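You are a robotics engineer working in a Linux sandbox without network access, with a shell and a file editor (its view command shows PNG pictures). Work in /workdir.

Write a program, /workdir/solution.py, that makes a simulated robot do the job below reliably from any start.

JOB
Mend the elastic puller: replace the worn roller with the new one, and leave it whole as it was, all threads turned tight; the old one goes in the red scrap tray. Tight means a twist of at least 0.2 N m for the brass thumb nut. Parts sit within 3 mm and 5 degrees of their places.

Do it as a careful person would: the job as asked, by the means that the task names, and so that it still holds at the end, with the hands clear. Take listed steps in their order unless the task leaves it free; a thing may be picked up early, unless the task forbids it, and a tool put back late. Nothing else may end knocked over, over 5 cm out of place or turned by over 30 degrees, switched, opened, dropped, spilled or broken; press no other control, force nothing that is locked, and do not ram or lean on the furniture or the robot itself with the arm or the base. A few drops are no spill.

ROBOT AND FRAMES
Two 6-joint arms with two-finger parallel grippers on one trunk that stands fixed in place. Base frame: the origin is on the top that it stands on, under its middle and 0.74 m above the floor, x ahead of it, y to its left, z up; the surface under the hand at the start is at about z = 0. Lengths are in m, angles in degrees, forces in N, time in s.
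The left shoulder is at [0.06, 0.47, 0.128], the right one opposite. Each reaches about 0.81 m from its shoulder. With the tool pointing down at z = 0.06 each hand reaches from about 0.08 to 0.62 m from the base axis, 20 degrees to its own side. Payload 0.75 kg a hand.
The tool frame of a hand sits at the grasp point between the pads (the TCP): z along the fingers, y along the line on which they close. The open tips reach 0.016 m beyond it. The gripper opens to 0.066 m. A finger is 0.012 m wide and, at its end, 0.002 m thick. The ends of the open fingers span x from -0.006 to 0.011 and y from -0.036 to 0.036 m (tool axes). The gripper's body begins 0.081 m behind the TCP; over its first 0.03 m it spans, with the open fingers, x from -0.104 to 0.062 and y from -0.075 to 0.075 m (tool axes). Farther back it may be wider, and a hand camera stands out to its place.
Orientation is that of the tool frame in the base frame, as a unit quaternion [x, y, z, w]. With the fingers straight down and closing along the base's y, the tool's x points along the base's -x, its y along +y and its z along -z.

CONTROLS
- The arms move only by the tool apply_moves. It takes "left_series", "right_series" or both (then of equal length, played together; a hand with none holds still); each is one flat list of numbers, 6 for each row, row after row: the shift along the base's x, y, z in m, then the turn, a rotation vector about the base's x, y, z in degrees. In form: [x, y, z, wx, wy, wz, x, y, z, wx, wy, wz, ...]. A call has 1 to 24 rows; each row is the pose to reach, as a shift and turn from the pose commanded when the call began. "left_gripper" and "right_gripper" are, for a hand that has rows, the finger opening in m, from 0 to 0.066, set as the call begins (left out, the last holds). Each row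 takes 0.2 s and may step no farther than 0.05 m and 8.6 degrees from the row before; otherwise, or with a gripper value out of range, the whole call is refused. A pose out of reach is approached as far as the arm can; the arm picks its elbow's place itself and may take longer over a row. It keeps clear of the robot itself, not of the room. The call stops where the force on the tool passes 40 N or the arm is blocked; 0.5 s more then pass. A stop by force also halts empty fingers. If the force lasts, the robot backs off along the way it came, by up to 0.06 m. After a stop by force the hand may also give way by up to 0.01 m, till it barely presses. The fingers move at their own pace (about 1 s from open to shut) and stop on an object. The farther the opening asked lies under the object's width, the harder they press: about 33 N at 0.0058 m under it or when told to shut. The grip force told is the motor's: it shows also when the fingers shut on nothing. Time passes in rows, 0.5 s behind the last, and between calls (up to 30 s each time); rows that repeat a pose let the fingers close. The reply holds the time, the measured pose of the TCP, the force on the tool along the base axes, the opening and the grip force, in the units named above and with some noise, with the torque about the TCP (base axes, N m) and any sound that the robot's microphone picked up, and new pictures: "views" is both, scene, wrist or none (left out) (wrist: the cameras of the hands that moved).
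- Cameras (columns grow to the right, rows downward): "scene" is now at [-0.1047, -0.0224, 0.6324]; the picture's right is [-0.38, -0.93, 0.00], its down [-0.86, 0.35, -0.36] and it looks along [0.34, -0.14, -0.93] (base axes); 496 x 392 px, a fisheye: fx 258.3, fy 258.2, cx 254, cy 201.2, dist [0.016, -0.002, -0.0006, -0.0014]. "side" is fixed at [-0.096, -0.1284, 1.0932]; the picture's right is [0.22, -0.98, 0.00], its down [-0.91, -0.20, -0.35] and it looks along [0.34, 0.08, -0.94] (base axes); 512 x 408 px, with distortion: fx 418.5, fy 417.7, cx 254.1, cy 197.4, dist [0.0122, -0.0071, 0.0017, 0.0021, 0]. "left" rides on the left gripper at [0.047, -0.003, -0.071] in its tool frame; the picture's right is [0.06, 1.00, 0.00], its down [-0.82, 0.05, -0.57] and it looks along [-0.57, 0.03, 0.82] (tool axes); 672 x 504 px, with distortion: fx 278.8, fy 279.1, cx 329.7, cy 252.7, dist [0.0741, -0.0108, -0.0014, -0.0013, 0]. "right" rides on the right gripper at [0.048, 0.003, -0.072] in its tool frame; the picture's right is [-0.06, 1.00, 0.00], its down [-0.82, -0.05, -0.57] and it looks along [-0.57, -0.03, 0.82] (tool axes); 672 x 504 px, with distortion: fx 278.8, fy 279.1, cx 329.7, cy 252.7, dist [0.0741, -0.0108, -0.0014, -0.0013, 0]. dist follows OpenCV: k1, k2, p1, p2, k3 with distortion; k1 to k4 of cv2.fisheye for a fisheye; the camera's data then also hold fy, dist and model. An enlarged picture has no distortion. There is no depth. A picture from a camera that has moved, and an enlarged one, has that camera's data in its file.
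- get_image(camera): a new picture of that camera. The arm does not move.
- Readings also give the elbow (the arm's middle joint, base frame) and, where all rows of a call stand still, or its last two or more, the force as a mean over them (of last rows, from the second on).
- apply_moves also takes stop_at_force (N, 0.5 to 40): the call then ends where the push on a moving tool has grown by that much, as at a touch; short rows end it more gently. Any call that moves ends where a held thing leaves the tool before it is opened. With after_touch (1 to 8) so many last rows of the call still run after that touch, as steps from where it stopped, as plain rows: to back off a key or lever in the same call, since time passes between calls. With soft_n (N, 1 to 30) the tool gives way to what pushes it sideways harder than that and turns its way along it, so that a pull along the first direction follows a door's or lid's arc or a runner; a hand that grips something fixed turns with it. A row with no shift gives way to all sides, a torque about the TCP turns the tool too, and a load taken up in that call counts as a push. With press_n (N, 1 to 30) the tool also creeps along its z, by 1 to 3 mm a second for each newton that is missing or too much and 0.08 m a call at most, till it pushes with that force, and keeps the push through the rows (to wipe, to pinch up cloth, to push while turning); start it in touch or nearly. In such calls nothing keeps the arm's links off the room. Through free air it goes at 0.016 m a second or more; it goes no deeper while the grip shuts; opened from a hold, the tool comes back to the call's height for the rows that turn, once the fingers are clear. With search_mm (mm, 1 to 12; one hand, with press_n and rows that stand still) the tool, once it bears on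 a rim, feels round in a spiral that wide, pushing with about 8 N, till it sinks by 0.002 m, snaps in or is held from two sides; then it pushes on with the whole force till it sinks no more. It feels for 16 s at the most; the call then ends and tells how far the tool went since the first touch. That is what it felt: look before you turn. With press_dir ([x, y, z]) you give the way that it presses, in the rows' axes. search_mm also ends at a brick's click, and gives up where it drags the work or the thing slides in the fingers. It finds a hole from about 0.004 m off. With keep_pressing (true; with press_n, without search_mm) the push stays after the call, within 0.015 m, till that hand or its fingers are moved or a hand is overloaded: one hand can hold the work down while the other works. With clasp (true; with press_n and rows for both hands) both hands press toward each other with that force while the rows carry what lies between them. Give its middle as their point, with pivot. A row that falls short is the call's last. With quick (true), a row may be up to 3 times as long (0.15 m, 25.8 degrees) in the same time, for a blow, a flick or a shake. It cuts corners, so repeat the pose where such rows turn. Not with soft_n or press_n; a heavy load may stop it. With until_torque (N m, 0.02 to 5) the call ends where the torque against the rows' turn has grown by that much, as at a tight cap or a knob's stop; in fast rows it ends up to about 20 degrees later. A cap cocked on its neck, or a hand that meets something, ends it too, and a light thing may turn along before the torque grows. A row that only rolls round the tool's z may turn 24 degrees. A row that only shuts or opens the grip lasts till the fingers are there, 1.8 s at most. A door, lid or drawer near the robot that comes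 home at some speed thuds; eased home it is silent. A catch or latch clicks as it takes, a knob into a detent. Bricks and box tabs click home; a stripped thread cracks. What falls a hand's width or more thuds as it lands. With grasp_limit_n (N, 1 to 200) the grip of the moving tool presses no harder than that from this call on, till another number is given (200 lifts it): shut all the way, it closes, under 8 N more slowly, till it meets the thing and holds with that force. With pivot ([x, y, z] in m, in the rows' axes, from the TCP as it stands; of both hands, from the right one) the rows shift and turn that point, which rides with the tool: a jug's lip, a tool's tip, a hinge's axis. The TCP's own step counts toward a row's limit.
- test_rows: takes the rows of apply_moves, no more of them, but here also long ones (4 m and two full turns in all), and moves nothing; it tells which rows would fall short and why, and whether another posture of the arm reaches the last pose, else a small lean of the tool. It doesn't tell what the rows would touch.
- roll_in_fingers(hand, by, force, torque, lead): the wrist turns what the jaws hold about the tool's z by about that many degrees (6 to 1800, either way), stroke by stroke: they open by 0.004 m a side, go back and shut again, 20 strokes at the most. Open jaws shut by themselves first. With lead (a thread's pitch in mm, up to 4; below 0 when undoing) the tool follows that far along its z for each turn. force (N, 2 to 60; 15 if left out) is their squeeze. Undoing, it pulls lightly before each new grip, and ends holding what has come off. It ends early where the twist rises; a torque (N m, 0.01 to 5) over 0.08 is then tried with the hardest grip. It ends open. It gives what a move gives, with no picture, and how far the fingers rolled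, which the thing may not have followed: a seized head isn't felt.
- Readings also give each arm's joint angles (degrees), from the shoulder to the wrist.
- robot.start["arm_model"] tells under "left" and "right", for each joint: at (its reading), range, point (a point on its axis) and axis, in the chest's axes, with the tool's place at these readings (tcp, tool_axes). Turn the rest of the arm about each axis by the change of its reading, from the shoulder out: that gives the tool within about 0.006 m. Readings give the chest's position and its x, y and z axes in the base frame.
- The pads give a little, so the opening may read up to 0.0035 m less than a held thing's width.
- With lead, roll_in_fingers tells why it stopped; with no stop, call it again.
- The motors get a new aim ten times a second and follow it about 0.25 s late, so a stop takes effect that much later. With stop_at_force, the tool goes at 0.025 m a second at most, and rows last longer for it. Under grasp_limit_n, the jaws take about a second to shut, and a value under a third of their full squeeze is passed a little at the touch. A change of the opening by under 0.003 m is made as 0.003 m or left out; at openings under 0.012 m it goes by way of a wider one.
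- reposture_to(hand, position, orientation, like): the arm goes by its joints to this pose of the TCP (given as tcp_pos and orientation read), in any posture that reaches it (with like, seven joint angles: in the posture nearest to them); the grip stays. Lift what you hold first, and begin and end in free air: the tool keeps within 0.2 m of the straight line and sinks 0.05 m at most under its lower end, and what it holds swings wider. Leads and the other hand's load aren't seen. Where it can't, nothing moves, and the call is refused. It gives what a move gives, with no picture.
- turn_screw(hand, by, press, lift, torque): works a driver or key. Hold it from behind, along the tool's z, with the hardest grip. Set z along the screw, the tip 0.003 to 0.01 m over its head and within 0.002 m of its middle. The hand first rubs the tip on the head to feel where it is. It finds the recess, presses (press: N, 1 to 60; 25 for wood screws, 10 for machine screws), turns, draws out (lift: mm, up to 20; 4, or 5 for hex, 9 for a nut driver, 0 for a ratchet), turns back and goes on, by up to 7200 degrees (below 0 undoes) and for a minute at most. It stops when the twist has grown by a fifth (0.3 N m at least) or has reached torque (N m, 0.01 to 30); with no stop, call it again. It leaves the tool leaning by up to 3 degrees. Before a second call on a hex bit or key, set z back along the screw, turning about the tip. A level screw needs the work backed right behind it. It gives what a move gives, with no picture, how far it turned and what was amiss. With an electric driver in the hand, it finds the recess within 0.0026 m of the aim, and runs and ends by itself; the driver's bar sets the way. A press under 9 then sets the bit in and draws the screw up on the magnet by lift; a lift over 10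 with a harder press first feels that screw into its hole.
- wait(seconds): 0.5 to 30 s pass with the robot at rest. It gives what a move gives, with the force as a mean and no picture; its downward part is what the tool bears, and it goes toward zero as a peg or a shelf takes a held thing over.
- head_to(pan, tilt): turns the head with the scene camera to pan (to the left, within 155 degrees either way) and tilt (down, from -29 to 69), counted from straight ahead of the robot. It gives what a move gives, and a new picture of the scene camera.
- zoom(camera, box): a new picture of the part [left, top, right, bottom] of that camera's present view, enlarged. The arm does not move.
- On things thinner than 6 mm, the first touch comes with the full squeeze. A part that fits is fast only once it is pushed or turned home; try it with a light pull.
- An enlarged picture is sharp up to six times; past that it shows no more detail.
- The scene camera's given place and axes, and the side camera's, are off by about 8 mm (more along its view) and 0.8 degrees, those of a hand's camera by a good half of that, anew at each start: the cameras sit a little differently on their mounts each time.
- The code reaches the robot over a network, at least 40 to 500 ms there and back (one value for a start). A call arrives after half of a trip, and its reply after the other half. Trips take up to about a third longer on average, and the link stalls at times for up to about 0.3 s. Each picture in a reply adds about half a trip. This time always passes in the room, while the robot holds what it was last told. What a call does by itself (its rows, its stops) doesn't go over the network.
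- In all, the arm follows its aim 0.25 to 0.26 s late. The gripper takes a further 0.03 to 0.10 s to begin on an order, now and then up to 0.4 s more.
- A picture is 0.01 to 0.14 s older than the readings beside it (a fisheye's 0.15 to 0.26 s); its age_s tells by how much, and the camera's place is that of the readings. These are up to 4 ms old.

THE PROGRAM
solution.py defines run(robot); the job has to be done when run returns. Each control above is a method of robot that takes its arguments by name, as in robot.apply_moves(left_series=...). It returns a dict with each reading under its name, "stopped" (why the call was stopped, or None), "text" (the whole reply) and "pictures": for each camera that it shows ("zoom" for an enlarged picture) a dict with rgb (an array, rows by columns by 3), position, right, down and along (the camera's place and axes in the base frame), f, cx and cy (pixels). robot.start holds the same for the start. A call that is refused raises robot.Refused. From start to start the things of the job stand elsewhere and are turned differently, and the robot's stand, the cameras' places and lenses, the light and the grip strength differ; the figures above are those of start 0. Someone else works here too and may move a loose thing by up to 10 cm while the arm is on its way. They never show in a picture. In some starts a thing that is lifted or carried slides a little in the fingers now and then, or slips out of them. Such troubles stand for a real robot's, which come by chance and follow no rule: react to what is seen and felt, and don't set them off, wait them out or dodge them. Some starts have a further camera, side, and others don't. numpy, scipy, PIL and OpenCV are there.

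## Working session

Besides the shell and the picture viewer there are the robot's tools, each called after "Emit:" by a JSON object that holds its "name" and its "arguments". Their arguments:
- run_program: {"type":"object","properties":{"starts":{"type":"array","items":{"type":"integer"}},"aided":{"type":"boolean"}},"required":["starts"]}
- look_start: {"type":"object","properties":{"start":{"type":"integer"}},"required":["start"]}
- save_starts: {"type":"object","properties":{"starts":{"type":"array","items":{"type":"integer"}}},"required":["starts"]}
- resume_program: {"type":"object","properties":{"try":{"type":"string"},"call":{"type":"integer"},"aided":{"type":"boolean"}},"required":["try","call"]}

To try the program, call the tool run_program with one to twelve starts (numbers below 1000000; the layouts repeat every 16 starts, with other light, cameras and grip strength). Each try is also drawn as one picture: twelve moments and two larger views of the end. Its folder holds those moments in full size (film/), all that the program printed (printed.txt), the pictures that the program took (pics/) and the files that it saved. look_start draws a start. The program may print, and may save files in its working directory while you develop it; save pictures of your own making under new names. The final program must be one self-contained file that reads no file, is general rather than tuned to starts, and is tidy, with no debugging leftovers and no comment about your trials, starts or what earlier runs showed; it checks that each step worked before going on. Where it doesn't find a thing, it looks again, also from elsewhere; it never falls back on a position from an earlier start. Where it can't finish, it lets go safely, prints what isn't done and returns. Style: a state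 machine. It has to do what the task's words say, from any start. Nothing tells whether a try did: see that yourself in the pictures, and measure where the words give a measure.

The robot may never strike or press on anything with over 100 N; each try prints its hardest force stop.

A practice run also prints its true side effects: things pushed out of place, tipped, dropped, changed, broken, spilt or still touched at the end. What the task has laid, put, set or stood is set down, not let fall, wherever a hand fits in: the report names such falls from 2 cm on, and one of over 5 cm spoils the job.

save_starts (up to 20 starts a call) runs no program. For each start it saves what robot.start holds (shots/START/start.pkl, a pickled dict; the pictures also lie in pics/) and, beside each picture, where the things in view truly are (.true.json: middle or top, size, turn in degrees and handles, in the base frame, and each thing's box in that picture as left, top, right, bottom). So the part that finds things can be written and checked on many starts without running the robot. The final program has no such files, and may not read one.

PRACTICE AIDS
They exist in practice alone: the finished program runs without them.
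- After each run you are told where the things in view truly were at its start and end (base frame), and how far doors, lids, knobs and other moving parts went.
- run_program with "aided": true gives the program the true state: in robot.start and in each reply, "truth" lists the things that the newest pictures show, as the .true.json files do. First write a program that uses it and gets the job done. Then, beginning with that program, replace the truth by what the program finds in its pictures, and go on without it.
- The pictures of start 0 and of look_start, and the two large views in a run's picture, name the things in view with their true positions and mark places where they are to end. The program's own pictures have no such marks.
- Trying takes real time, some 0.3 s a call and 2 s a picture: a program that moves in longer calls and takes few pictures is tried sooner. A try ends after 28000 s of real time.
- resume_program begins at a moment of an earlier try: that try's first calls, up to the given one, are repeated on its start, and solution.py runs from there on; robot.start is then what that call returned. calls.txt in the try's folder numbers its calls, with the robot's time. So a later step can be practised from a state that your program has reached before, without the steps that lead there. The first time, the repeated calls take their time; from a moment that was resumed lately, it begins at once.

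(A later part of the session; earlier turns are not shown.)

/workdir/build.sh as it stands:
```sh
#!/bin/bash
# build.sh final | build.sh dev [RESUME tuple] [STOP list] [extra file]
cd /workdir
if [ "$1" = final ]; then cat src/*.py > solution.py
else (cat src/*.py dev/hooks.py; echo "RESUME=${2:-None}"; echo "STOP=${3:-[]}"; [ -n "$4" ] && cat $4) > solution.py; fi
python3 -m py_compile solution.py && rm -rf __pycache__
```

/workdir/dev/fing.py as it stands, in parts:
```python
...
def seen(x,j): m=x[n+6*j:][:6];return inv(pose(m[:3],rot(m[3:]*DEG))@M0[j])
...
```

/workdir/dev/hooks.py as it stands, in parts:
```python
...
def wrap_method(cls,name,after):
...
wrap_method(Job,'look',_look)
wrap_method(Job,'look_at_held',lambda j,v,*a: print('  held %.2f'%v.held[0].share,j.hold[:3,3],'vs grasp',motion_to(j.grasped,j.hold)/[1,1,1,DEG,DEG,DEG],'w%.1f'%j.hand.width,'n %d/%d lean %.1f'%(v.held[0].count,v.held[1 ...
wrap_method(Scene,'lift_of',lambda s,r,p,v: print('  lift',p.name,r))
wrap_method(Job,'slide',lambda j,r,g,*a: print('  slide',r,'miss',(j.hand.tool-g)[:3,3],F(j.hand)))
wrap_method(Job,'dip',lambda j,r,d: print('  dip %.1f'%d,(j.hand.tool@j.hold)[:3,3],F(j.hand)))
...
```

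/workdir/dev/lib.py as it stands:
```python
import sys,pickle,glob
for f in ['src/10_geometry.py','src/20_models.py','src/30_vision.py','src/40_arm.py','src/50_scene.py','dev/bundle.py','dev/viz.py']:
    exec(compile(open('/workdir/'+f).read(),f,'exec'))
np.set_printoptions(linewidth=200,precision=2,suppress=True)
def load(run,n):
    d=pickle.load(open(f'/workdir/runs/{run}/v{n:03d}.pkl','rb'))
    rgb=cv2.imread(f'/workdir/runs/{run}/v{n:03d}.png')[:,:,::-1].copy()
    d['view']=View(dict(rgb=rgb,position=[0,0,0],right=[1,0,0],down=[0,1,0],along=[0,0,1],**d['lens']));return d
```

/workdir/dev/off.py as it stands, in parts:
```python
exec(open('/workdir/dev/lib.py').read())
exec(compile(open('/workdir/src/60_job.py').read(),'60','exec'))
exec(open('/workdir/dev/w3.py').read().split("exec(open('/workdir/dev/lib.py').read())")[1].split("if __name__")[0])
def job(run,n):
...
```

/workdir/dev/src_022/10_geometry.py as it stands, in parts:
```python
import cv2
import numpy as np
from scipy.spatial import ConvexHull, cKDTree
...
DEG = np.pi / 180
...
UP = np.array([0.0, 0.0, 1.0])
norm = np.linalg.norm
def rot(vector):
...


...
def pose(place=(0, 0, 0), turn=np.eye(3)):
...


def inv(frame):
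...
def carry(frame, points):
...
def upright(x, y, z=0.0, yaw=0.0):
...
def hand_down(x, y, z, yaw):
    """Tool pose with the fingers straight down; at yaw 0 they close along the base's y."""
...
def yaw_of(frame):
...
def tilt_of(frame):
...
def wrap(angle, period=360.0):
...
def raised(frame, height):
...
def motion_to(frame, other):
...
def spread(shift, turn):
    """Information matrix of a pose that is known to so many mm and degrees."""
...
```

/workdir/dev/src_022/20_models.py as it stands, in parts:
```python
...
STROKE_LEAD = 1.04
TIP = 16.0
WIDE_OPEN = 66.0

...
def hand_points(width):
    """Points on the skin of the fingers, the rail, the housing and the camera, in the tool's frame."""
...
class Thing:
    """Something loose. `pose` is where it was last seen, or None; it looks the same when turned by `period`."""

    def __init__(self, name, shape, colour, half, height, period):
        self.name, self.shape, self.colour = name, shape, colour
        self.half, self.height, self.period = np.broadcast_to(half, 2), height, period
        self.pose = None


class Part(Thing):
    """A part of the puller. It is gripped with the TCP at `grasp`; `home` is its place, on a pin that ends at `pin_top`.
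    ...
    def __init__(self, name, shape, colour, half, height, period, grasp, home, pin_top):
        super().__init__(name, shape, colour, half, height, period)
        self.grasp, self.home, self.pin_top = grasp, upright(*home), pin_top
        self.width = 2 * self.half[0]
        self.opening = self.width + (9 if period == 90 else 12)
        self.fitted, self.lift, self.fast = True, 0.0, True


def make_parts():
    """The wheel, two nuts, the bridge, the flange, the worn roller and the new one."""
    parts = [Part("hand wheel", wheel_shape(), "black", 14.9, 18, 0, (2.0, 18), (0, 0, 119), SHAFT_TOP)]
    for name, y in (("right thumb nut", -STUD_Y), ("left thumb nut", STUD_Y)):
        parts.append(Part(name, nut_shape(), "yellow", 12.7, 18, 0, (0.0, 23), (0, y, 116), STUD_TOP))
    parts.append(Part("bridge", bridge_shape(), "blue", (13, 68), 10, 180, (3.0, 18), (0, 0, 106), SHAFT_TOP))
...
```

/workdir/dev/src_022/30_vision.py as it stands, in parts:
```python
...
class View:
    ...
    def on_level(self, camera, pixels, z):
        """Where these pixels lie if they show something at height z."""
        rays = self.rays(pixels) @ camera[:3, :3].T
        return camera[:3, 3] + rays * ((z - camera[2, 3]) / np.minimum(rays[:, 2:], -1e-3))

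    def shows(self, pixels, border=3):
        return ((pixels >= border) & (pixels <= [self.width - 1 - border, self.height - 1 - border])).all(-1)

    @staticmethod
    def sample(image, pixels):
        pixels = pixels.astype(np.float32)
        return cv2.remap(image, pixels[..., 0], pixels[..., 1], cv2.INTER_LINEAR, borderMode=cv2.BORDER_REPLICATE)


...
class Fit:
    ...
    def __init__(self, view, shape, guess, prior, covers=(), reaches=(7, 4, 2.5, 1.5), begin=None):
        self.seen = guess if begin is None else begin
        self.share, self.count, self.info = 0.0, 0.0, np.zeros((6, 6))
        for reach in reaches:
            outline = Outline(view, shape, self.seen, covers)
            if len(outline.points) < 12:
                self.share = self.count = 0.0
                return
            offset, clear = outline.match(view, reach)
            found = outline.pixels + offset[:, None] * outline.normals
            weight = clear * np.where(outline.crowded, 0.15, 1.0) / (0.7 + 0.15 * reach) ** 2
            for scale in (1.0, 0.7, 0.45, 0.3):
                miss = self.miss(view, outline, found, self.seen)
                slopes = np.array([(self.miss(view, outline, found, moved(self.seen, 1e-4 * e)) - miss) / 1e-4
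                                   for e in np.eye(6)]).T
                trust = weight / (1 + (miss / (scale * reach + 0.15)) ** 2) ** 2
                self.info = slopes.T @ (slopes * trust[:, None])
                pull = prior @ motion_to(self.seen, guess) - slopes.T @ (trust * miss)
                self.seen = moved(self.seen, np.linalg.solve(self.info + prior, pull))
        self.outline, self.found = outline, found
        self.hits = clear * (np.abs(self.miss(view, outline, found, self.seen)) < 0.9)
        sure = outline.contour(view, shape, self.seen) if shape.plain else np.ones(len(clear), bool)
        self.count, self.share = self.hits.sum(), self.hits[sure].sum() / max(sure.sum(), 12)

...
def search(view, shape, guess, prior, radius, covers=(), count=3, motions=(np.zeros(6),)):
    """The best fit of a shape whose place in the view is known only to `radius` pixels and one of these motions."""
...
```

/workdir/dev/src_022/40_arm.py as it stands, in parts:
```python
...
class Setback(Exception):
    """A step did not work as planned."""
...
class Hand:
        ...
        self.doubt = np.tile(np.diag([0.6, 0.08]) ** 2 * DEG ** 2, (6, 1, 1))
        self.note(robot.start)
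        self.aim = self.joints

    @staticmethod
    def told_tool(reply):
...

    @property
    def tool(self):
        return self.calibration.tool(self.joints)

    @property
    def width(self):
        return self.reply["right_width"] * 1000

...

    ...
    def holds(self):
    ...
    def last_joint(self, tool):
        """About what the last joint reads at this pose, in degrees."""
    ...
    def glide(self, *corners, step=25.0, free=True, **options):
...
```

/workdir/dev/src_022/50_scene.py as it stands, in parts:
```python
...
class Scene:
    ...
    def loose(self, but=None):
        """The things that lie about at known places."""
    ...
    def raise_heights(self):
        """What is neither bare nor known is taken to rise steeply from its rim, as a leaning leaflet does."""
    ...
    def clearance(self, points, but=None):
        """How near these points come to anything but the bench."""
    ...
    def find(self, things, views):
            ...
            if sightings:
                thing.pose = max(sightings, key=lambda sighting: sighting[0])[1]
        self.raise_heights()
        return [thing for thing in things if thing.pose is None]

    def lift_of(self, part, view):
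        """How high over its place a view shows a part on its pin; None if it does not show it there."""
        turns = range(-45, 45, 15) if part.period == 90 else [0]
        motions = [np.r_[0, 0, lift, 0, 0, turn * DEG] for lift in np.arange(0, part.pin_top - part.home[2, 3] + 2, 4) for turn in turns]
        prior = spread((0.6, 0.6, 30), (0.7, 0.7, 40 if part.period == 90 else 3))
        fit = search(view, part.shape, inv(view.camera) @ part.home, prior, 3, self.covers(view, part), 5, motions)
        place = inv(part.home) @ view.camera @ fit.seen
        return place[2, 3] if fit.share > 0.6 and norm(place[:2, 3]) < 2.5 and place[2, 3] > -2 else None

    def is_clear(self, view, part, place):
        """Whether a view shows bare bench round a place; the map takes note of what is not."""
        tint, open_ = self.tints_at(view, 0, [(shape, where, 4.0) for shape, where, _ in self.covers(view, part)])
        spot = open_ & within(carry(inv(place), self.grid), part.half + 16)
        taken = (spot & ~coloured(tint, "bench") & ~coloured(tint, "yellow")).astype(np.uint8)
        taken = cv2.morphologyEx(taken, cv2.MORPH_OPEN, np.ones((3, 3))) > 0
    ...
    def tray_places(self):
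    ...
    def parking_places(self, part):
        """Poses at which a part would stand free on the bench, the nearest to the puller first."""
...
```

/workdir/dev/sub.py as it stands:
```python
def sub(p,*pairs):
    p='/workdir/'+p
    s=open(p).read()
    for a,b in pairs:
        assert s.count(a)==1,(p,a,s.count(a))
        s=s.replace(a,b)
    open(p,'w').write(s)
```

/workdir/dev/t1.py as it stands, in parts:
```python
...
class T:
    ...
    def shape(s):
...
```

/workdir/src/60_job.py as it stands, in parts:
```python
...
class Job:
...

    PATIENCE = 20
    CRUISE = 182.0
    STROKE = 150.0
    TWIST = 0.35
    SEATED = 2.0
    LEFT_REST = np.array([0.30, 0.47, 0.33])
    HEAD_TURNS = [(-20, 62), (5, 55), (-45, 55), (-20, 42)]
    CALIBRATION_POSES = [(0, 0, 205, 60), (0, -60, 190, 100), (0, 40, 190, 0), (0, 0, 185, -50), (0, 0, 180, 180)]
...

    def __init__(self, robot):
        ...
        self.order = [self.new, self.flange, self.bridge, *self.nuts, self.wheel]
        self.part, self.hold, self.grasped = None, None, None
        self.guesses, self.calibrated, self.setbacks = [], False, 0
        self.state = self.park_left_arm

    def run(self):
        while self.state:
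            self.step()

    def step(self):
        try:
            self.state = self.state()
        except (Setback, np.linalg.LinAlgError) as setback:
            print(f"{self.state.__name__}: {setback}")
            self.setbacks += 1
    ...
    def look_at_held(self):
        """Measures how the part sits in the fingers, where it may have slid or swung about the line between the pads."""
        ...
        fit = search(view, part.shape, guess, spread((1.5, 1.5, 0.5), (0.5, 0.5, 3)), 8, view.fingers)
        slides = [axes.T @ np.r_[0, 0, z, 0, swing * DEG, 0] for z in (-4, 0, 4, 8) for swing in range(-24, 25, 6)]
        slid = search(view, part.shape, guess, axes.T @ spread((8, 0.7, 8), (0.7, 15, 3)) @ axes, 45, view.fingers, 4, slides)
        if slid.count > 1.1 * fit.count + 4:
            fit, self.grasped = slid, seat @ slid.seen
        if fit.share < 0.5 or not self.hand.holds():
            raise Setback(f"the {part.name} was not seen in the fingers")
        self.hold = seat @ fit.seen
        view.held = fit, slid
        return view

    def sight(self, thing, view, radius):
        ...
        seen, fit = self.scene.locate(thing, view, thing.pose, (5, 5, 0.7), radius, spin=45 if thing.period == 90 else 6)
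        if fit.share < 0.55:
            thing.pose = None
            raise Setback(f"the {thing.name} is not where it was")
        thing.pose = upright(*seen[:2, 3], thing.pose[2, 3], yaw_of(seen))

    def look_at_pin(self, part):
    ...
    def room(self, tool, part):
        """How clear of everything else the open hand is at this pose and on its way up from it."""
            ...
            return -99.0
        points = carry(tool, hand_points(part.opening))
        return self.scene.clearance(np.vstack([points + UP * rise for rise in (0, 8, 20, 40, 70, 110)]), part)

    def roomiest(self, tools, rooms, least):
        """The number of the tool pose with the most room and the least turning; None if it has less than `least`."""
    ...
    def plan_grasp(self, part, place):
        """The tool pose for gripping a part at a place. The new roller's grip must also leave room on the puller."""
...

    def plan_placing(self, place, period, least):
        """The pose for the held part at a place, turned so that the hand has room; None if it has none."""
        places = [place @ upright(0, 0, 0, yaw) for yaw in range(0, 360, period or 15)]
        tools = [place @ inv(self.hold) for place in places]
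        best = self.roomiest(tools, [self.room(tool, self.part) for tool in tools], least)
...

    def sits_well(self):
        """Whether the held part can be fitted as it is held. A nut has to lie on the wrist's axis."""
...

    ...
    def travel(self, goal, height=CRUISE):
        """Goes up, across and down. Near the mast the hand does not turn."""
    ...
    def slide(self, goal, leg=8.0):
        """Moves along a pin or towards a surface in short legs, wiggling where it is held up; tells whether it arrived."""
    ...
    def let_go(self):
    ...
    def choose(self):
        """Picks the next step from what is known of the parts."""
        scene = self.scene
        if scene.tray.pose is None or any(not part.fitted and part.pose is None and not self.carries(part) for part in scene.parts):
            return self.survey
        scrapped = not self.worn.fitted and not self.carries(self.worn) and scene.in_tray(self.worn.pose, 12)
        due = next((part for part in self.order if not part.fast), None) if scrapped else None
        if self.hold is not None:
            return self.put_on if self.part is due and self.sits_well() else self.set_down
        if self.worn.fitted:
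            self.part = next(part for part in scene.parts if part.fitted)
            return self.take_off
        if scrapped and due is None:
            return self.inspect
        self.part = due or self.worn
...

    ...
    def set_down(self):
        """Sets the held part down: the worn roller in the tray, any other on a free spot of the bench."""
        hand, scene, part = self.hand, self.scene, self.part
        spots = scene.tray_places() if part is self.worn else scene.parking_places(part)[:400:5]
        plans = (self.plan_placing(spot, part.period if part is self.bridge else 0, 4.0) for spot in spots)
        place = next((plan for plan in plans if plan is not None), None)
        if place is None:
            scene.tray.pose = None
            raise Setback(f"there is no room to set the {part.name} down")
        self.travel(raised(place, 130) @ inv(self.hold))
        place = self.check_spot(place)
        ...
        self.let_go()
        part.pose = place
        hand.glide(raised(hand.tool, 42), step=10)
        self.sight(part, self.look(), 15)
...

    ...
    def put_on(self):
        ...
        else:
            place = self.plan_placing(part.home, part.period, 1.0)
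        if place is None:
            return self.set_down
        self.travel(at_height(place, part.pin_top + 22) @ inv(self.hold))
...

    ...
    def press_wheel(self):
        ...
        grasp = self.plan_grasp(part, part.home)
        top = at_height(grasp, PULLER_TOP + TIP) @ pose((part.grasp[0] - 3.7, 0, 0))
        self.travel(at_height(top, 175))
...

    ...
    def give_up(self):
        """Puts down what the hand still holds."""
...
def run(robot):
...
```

View /tmp/m.png

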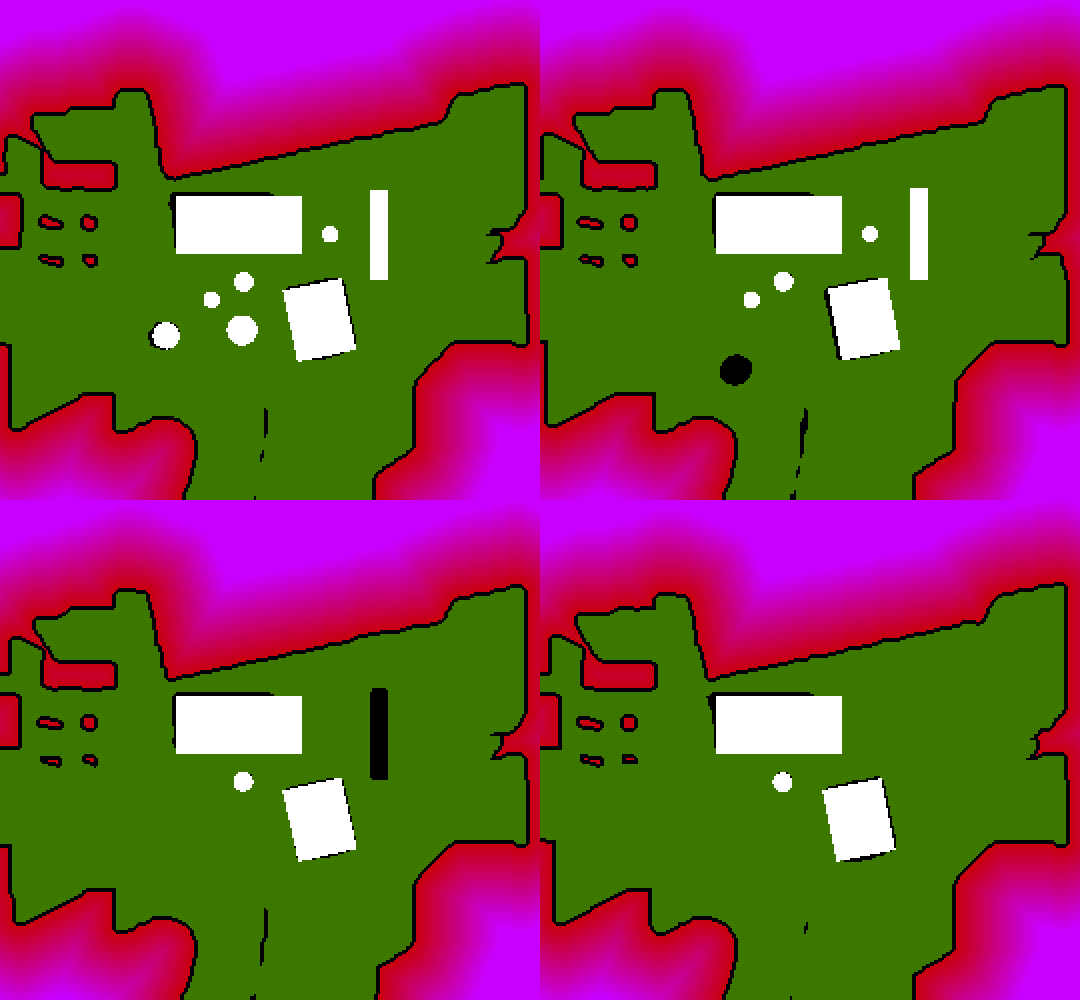

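```bash
cd /workdir; cat > /tmp/e.py <<'EOF'
exec(open('/workdir/dev/sub.py').read())
sub('src/20_models.py',
('''    """Something loose. `pose` is where it was last seen, or None; it looks the same when turned by `period`."""
''','''    """Something loose. `pose` is where it stands, or None, and `last` where it was seen before a search.

    It looks the same when turned by `period`.
    """
'''),
('''        self.pose = None


class Part''','''        self.pose, self.last = None, np.eye(4)

    def stands_at(self, place):
        self.pose = self.last = place


class Part'''))
sub('src/30_vision.py',
('''        self.share, self.count, self.info = 0.0, 0.0, np.zeros((6, 6))
''','''        self.share, self.count, self.info = 0.0, 0.0, np.zeros((6, 6))
        self.enough = 0.42 if shape.plain else 0.6
'''),
('''    @staticmethod
    def miss(view''','''    @property
    def sound(self):
        return self.share > self.enough

    @staticmethod
    def miss(view'''))
sub('src/50_scene.py',
('''                thing.pose = max(sightings, key=lambda sighting: sighting[0])[1]
        self.raise_heights()
        return [thing for thing in things if thing.pose is None]
''','''                thing.pose = max(sightings, key=lambda sighting: sighting[0])[1]
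        self.raise_heights()
        self.tell_apart([thing for thing in things if thing.pose is not None])
        return [thing for thing in things if thing.pose is None]

    @staticmethod
    def tell_apart(things):
        """Of two things or two ends that look alike, each is taken to be the one that has moved least."""
        def way(thing, other):
            return norm((thing.last - other.pose)[:3, 3])

        for a, b in combinations(things, 2):
            if a.colour == b.colour and way(a, b) + way(b, a) < way(a, a) + way(b, b):
                a.pose, b.pose = b.pose, a.pose
        for thing in things:
            if thing.period == 180 and abs(wrap(yaw_of(thing.pose) - yaw_of(thing.last))) > 90:
                thing.pose = thing.pose @ upright(0, 0, 0, 180)
'''))
sub('src/10_geometry.py',('import cv2\n','from itertools import combinations\n\nimport cv2\n'))
sub('src/60_job.py',
('''        if fit.share < 0.5 or not self.hand.holds():''','''        if not fit.sound or not self.hand.holds():'''),
('''        if fit.share < 0.55:
            thing.pose = None
            raise Setback(f"the {thing.name} is not where it was")
        thing.pose = upright(*seen[:2, 3], thing.pose[2, 3], yaw_of(seen))
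''','''        if not fit.sound:
            thing.pose = None
            raise Setback(f"the {thing.name} is not where it was")
        thing.stands_at(upright(*seen[:2, 3], thing.pose[2, 3], yaw_of(seen)))
'''))
EOF
python3 /tmp/e.py; grep -n "def plan_grasp" -A28 src/60_job.py | head -5
```

```text
137:    def plan_grasp(self, part, place):
138-        """The tool pose for gripping a part at a place. The new roller's grip must also leave room on the puller."""
139-        yaws = yaw_of(place) + (np.array([-90, 90]) if part is self.bridge else np.arange(-180, 180, 15))
140-        tools = [hand_down(*place[:2, 3], place[2, 3] + part.grasp[1], yaw) @ pose((-part.grasp[0], 0, 0)) for yaw in yaws]
141-        rooms = [self.room(tool, part) for tool in tools]
```

```bash
cd /workdir; cat > /tmp/e.py <<'EOF'
exec(open('/workdir/dev/sub.py').read())
sub('src/20_models.py',
('''    """Something loose. `pose` is where it stands, or None, and `last` where it was seen before a search.

    It looks the same when turned by `period`.
    """
''','''    """Something loose. `pose` is where it was last seen, or None, and `left_at` where the hand set it down.

    It looks the same when turned by `period`.
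    """
'''),
('''        self.pose, self.last = None, np.eye(4)

    def stands_at(self, place):
        self.pose = self.last = place
''','''        self.pose, self.left_at = None, np.eye(4)
'''),
('''        self.fitted, self.lift, self.fast = True, 0.0, True
''','''        self.fitted, self.lift, self.fast = True, 0.0, True

    def grasp_at(self, place, yaw, lean=0.0):
        """The tool's pose for gripping the part at a place. The fingers may lean about their tips."""
        tips = np.array([PAD_X, 0, TIP])
        tool = hand_down(*place[:2, 3], place[2, 3] + self.grasp[1] + 5 * abs(np.sin(lean * DEG)), yaw)
        return tool @ pose(tips - [self.grasp[0], 0, 0], rot([0, lean * DEG, 0])) @ pose(-tips)
'''),
('TIP = 16.0\n','TIP, PAD_X = 16.0, 3.7\n'))
sub('src/50_scene.py',('thing.last - other','thing.left_at - other'),('yaw_of(thing.last)','yaw_of(thing.left_at)'))
s=open('/workdir/src/60_job.py').read()
a=s.index('    def plan_grasp(');b=s.index('    def plan_placing(')
s=s[:a]+'''    def plan_grasp(self, part, place):
        """The tool pose for gripping a part at a place: upright if there is room, and if it can be, fit for putting it on."""
        yaws = yaw_of(place) + (np.array([-90, 90]) if part is self.bridge else np.arange(-180, 180, 15))
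        for lean in self.LEANS:
            tools = [part.grasp_at(place, yaw, side * lean) for yaw in yaws for side in ((-1, 1) if lean else (1,))]
            rooms = [self.room(tool, part) for tool in tools]
            if part in self.KEYED_TURNS and not lean:
                later = [max(self.room(part.home @ upright(0, 0, 0, turn) @ inv(place) @ tool, part)
                             for turn in self.KEYED_TURNS[part]) for tool in tools]
                rooms = np.minimum(rooms, np.maximum(2 * np.array(later), 2.6))
            best = self.roomiest(tools, rooms, 2.5)
            if best is not None:
                return tools[best]
        raise Setback(f"there is no room to grip the {part.name}")

'''+s[b:]
open('/workdir/src/60_job.py','w').write(s)
sub('src/60_job.py',
('thing.stands_at(upright(*seen[:2, 3], thing.pose[2, 3], yaw_of(seen)))','thing.pose = upright(*seen[:2, 3], thing.pose[2, 3], yaw_of(seen))'),
('        part.pose = place\n        hand.glide(raised(hand.tool, 42)','        part.pose = part.left_at = place\n        hand.glide(raised(hand.tool, 42)'),
('self.KEYED_TURNS and','self.keyed and'),('self.KEYED_TURNS[part]','self.keyed[part]'),
('    SEATED = 2.0\n','    SEATED = 2.0\n    LEANS = (0, 15, 30)\n'),
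('        self.part, self.hold, self.grasped = None','        self.keyed = {self.new: (0, 90, 180, 270), self.bridge: (0,)}\n        self.part, self.hold, self.grasped = None'),
('part.grasp[0] - 3.7','part.grasp[0] - PAD_X'))
EOF
python3 /tmp/e.py; grep -n "def roomiest" -A6 src/60_job.py
```

```text
133:    def roomiest(self, tools, rooms, least):
134-        """The number of the tool pose with the most room and the least turning; None if it has less than `least`."""
135-        turns = np.array([abs(self.hand.last_joint(tool) - 30) for tool in tools])
136-        best = np.argmax(np.minimum(rooms, 12) - 0.02 * turns)
137-        return best if rooms[best] > least else None
138-
139-    def plan_grasp(self, part, place):
```

```bash
cd /workdir; cat > /tmp/e.py <<'EOF'
exec(open('/workdir/dev/sub.py').read())
sub('src/60_job.py',
('''        best = np.argmax(np.minimum(rooms, 12) - 0.02 * turns)
''','''        best = np.argmax(np.where(np.greater(rooms, least), np.minimum(rooms, 12) - 0.02 * turns, -99))
'''),
('''        points = carry(tool, hand_points(part.opening))
        return self.scene.clearance(np.vstack([points + UP * rise for rise in (0, 8, 20, 40, 70, 110)]), part)
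''','''        skin = hand_points(part.opening)
        points = carry(tool, skin)
        way_up = np.vstack([points + UP * rise for rise in (0, 8, 20, 40, 70, 110)])
        return min(self.scene.clearance(way_up, part), points[skin[:, 2] < -40, 2].min() - 5)
'''),
('''    def plan_placing(self, place, period, least):
        """The pose for the held part at a place, turned so that the hand has room; None if it has none."""
        places = [place @ upright(0, 0, 0, yaw) for yaw in range(0, 360, period or 15)]
''','''    def plan_placing(self, place, turns, least):
        """The pose for the held part at a place, with that one of the turns that gives the hand room; None if none does."""
        places = [place @ upright(0, 0, 0, turn) for turn in turns]
'''),
('''    def sits_well(self):''','''    def plan_setting_down(self):
        """A place for the held part: the tray for the worn roller, a free spot of the bench for any other."""
        scene, part = self.scene, self.part
        spots = scene.tray_places() if part is self.worn else scene.parking_places(part)[:600:5]
        for least in (10.0, 4.0):
            for spot in spots:
                place = self.plan_placing(spot, (0, 180) if part is self.bridge else self.ANY_TURN, least)
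                if place is not None:
                    return place
        scene.tray.pose = None
        raise Setback(f"there is no room to set the {part.name} down")

    def sits_well(self):'''),
('''        """Sets the held part down: the worn roller in the tray, any other on a free spot of the bench."""
        hand, scene, part = self.hand, self.scene, self.part
        spots = scene.tray_places() if part is self.worn else scene.parking_places(part)[:400:5]
        plans = (self.plan_placing(spot, part.period if part is self.bridge else 0, 4.0) for spot in spots)
        place = next((plan for plan in plans if plan is not None), None)
        if place is None:
            scene.tray.pose = None
            raise Setback(f"there is no room to set the {part.name} down")
''','''        hand, part, place = self.hand, self.part, self.plan_setting_down()
'''),
('''            place = self.plan_placing(part.home, part.period, 1.0)
        if place is None:
''','''            place = self.plan_placing(part.home, self.keyed.get(part, self.ANY_TURN), 1.0)
        if place is None and part is self.bridge:
            place = self.plan_placing(part.home, [180], 1.0)
        if place is None:
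'''),
('''np.arange(-180, 180, 15))
        for lean''','''self.ANY_TURN)
        for lean'''),
('    LEANS = (0, 15, 30)\n','    LEANS = (0, 15, 30)\n    ANY_TURN = np.arange(-180, 180, 15)\n'),
('''        slides = [axes.T @ np.r_[0, 0, z, 0, swing * DEG, 0] for z in (-4, 0, 4, 8) for swing in range(-24, 25, 6)]
        slid = search(view, part.shape, guess, axes.T @ spread((8, 0.7, 8), (0.7, 15, 3)) @ axes, 45, view.fingers, 4, slides)
        if slid.count > 1.1 * fit.count + 4:
            fit, self.grasped = slid, seat @ slid.seen
        if not fit.sound or not self.hand.holds():
            raise Setback(f"the {part.name} was not seen in the fingers")
        self.hold = seat @ fit.seen
        view.held = fit, slid
        return view
''','''        for most in (24, 60):
            slides = [axes.T @ np.r_[0, 0, z, 0, swing * DEG, 0] for z in (-4, 0, 4, 8) for swing in range(-most, most + 1, 6)]
            prior = axes.T @ spread((8, 0.7, 8), (0.7, 0.6 * most, 3)) @ axes
            slid = search(view, part.shape, guess, prior, 45, view.fingers, 4, slides)
            best = slid if slid.count > 1.1 * fit.count + 4 else fit
            if best.sound and self.hand.holds():
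                self.hold = seat @ best.seen
                self.grasped = self.hold if best is slid else self.grasped
                return view
        raise Setback(f"the {part.name} was not seen in the fingers")
'''),
('''        if self.hold is not None:
            self.look_at_held()
        elif self.part is not None:''','''        if self.hold is not None:
            self.travel(hand_down(-40, -60 * (self.setbacks % 3), self.CRUISE + 10, 45 * (self.setbacks % 2)))
            self.look_at_held()
        elif self.part is not None:'''),
('''        if self.hold is not None:
            self.set_down()
        return self.withdraw
''','''        if self.hold is not None:
            place = self.plan_setting_down()
            self.travel(raised(place, 20) @ inv(self.hold))
            self.slide(raised(place, -3) @ inv(self.hold))
            self.let_go()
        return self.withdraw
'''),
('''    def run(self):
        while self.state:
            self.step()

    def step(self):
        try:
            self.state = self.state()
''','''    def run(self):
        while self.state:
            self.step()

    def step(self):
        self.steps += 1
        try:
            self.state = self.give_up() if self.steps == self.MOST_STEPS else self.state()
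'''),
('self.guesses, self.calibrated, self.setbacks = [], False, 0','self.guesses, self.calibrated, self.steps, self.setbacks = [], False, 0, 0'),
('    PATIENCE = 20\n','    PATIENCE, MOST_STEPS = 20, 300\n'))
sub('dev/hooks.py',
("""wrap_method(Job,'look_at_held',lambda j,v,*a: print('  held %.2f'%v.held[0].share,j.hold[:3,3],'vs grasp',motion_to(j.grasped,j.hold)/[1,1,1,DEG,DEG,DEG],'w%.1f'%j.hand.width,'n %d/%d lean %.1f'%(v.held[0].count,v.held[1].count,180-tilt_of(j.hold)),'\\n  * SLID' if v.held[0] is v.held[1] else ''))
""","""FITS=[];_search=search
def search(*a,**k):
    f=_search(*a,**k);FITS.append(f);del FITS[:-3];return f
def _held(j,v,*a):
    slid=j.grasped is j.hold;f=FITS[-1 if slid else -2]
    print('  held %.2f'%f.share,j.hold[:3,3],'vs grasp',motion_to(j.grasped,j.hold)/[1,1,1,DEG,DEG,DEG],'w%.1f'%j.hand.width,'n %d/%d lean %.1f'%(FITS[-2].count,FITS[-1].count,180-tilt_of(j.hold)),'\\n  * SLID' if slid else '')
wrap_method(Job,'look_at_held',_held)
"""))
EOF
python3 /tmp/e.py; sed -n '/    def step/,/# -----/p' src/60_job.py
```

```text
    def step(self):
        self.steps += 1
        try:
            self.state = self.give_up() if self.steps == self.MOST_STEPS else self.state()
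        except (Setback, np.linalg.LinAlgError) as setback:
            print(f"{self.state.__name__}: {setback}")
            self.setbacks += 1
            if self.state in (self.give_up, self.withdraw):
                self.state = self.report
            else:
                self.state = self.recover if self.setbacks <= self.PATIENCE else self.give_up

    # ------------------------------------------------------------ looking
```

```bash
cd /workdir; cat > /tmp/e.py <<'EOF'
exec(open('/workdir/dev/sub.py').read())
sub('src/60_job.py',
('''        self.steps += 1
        try:
            self.state = self.give_up() if self.steps == self.MOST_STEPS else self.state()
''','''        try:
            self.state = self.state()
'''),
('self.calibrated, self.steps, self.setbacks','self.calibrated, self.choices, self.setbacks'),
('PATIENCE, MOST_STEPS = 20, 300','PATIENCE, MOST_CHOICES = 20, 120'),
('''        scene = self.scene
        if scene.tray.pose is None or any(''','''        scene = self.scene
        self.choices += 1
        if self.choices > self.MOST_CHOICES:
            return self.give_up
        if scene.tray.pose is None or any('''),
('''hand_down(-40, -60 * (self.setbacks % 3), self.CRUISE + 10, 45 * (self.setbacks % 2)))''','''pose((-40, -40 * (self.setbacks % 3), self.CRUISE + 5), self.hand.tool[:3, :3]))'''))
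EOF
python3 /tmp/e.py; cat > dev/w5.py <<'EOF'
exec(open('/workdir/dev/off.py').read())
import time
def up(j):
    j.keyed={j.new:(0,90,180,270),j.bridge:(0,)};j.choices=0
    for t in j.scene.parts+[j.scene.tray]: t.left_at=np.eye(4)
    return j
j=up(job('022_start24',823))
for x,y in [(-94,-7),(-85,0),(-75,0),(-70,40),(-20,-115),(60,0),(55,40),(0,115),(-60,200),(100,150)]:
    t=time.time()
    try:
        g=j.plan_grasp(j.wheel,upright(x,y));print(x,y,'yaw %.0f lean %.0f room %.1f j6 %.0f'%(yaw_of(g),180-tilt_of(g),j.room(g,j.wheel),j.hand.last_joint(g)),g[:3,3],'%.1fs'%(time.time()-t))
    except Setback as e: print(x,y,e)
j=up(job('022_start24',454))
for x,y,a in [(-22,-210,-90),(-22,-210,90),(-100,60,0),(-90,-10,180),(-130,60,0),(70,0,0),(0,130,90)]:
    t=time.time()
    try:
        p=upright(x,y,0,a);g=j.plan_grasp(j.bridge,p);print(x,y,a,'yaw %.0f lean %.0f room %.1f j6 %.0f'%(yaw_of(g),180-tilt_of(g),j.room(g,j.bridge),j.hand.last_joint(g)),'later %.1f'%j.room(j.bridge.home@inv(p)@g,j.bridge),'%.1fs'%(time.time()-t))
    except Setback as e: print(x,y,e)
EOF
python3 dev/w5.py
```

```text
-94 -7 yaw 150 lean 15 room 16.0 j6 -79 [-99.21  -3.99  17.79] 0.7s
-85 0 yaw 30 lean 15 room 5.5 j6 37 [-86.96  -1.13  19.71] 0.7s
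-75 0 yaw 165 lean 15 room 4.7 j6 -96 [-80.81   1.56  17.79] 0.7s
-70 40 yaw 165 lean 15 room 2.6 j6 -94 [-75.81  41.56  17.79] 0.7s
-20 -115 yaw -75 lean 0 room 4.9 j6 119 [ -19.48 -116.93   18.  ] 0.2s
60 0 there is no room to grip the hand wheel
55 40 there is no room to grip the hand wheel
0 115 yaw 120 lean 15 room 3.9 j6 -54 [ -3.01 120.21  17.79] 0.6s
-60 200 yaw 45 lean 15 room 32.8 j6 27 [-61.6  198.4   19.71] 0.2s
100 150 yaw -0 lean 30 room 6.3 j6 63 [ 93.5  150.    20.21] 0.3s
-22 -210 -90 yaw -0 lean 0 room 25.5 j6 30 later 4.0 0.1s
-22 -210 90 yaw -0 lean 0 room 25.5 j6 30 later 4.0 0.1s
-100 60 there is no room to grip the bridge
-90 -10 there is no room to grip the bridge
-130 60 0 yaw 90 lean 0 room 3.5 j6 -19 later 4.0 0.1s
70 0 there is no room to grip the bridge
0 130 90 yaw -0 lean 30 room 4.7 j6 71 later 4.1 0.1s
```

```bash
cd /workdir; ./build.sh dev
```

```text
(no output)
```

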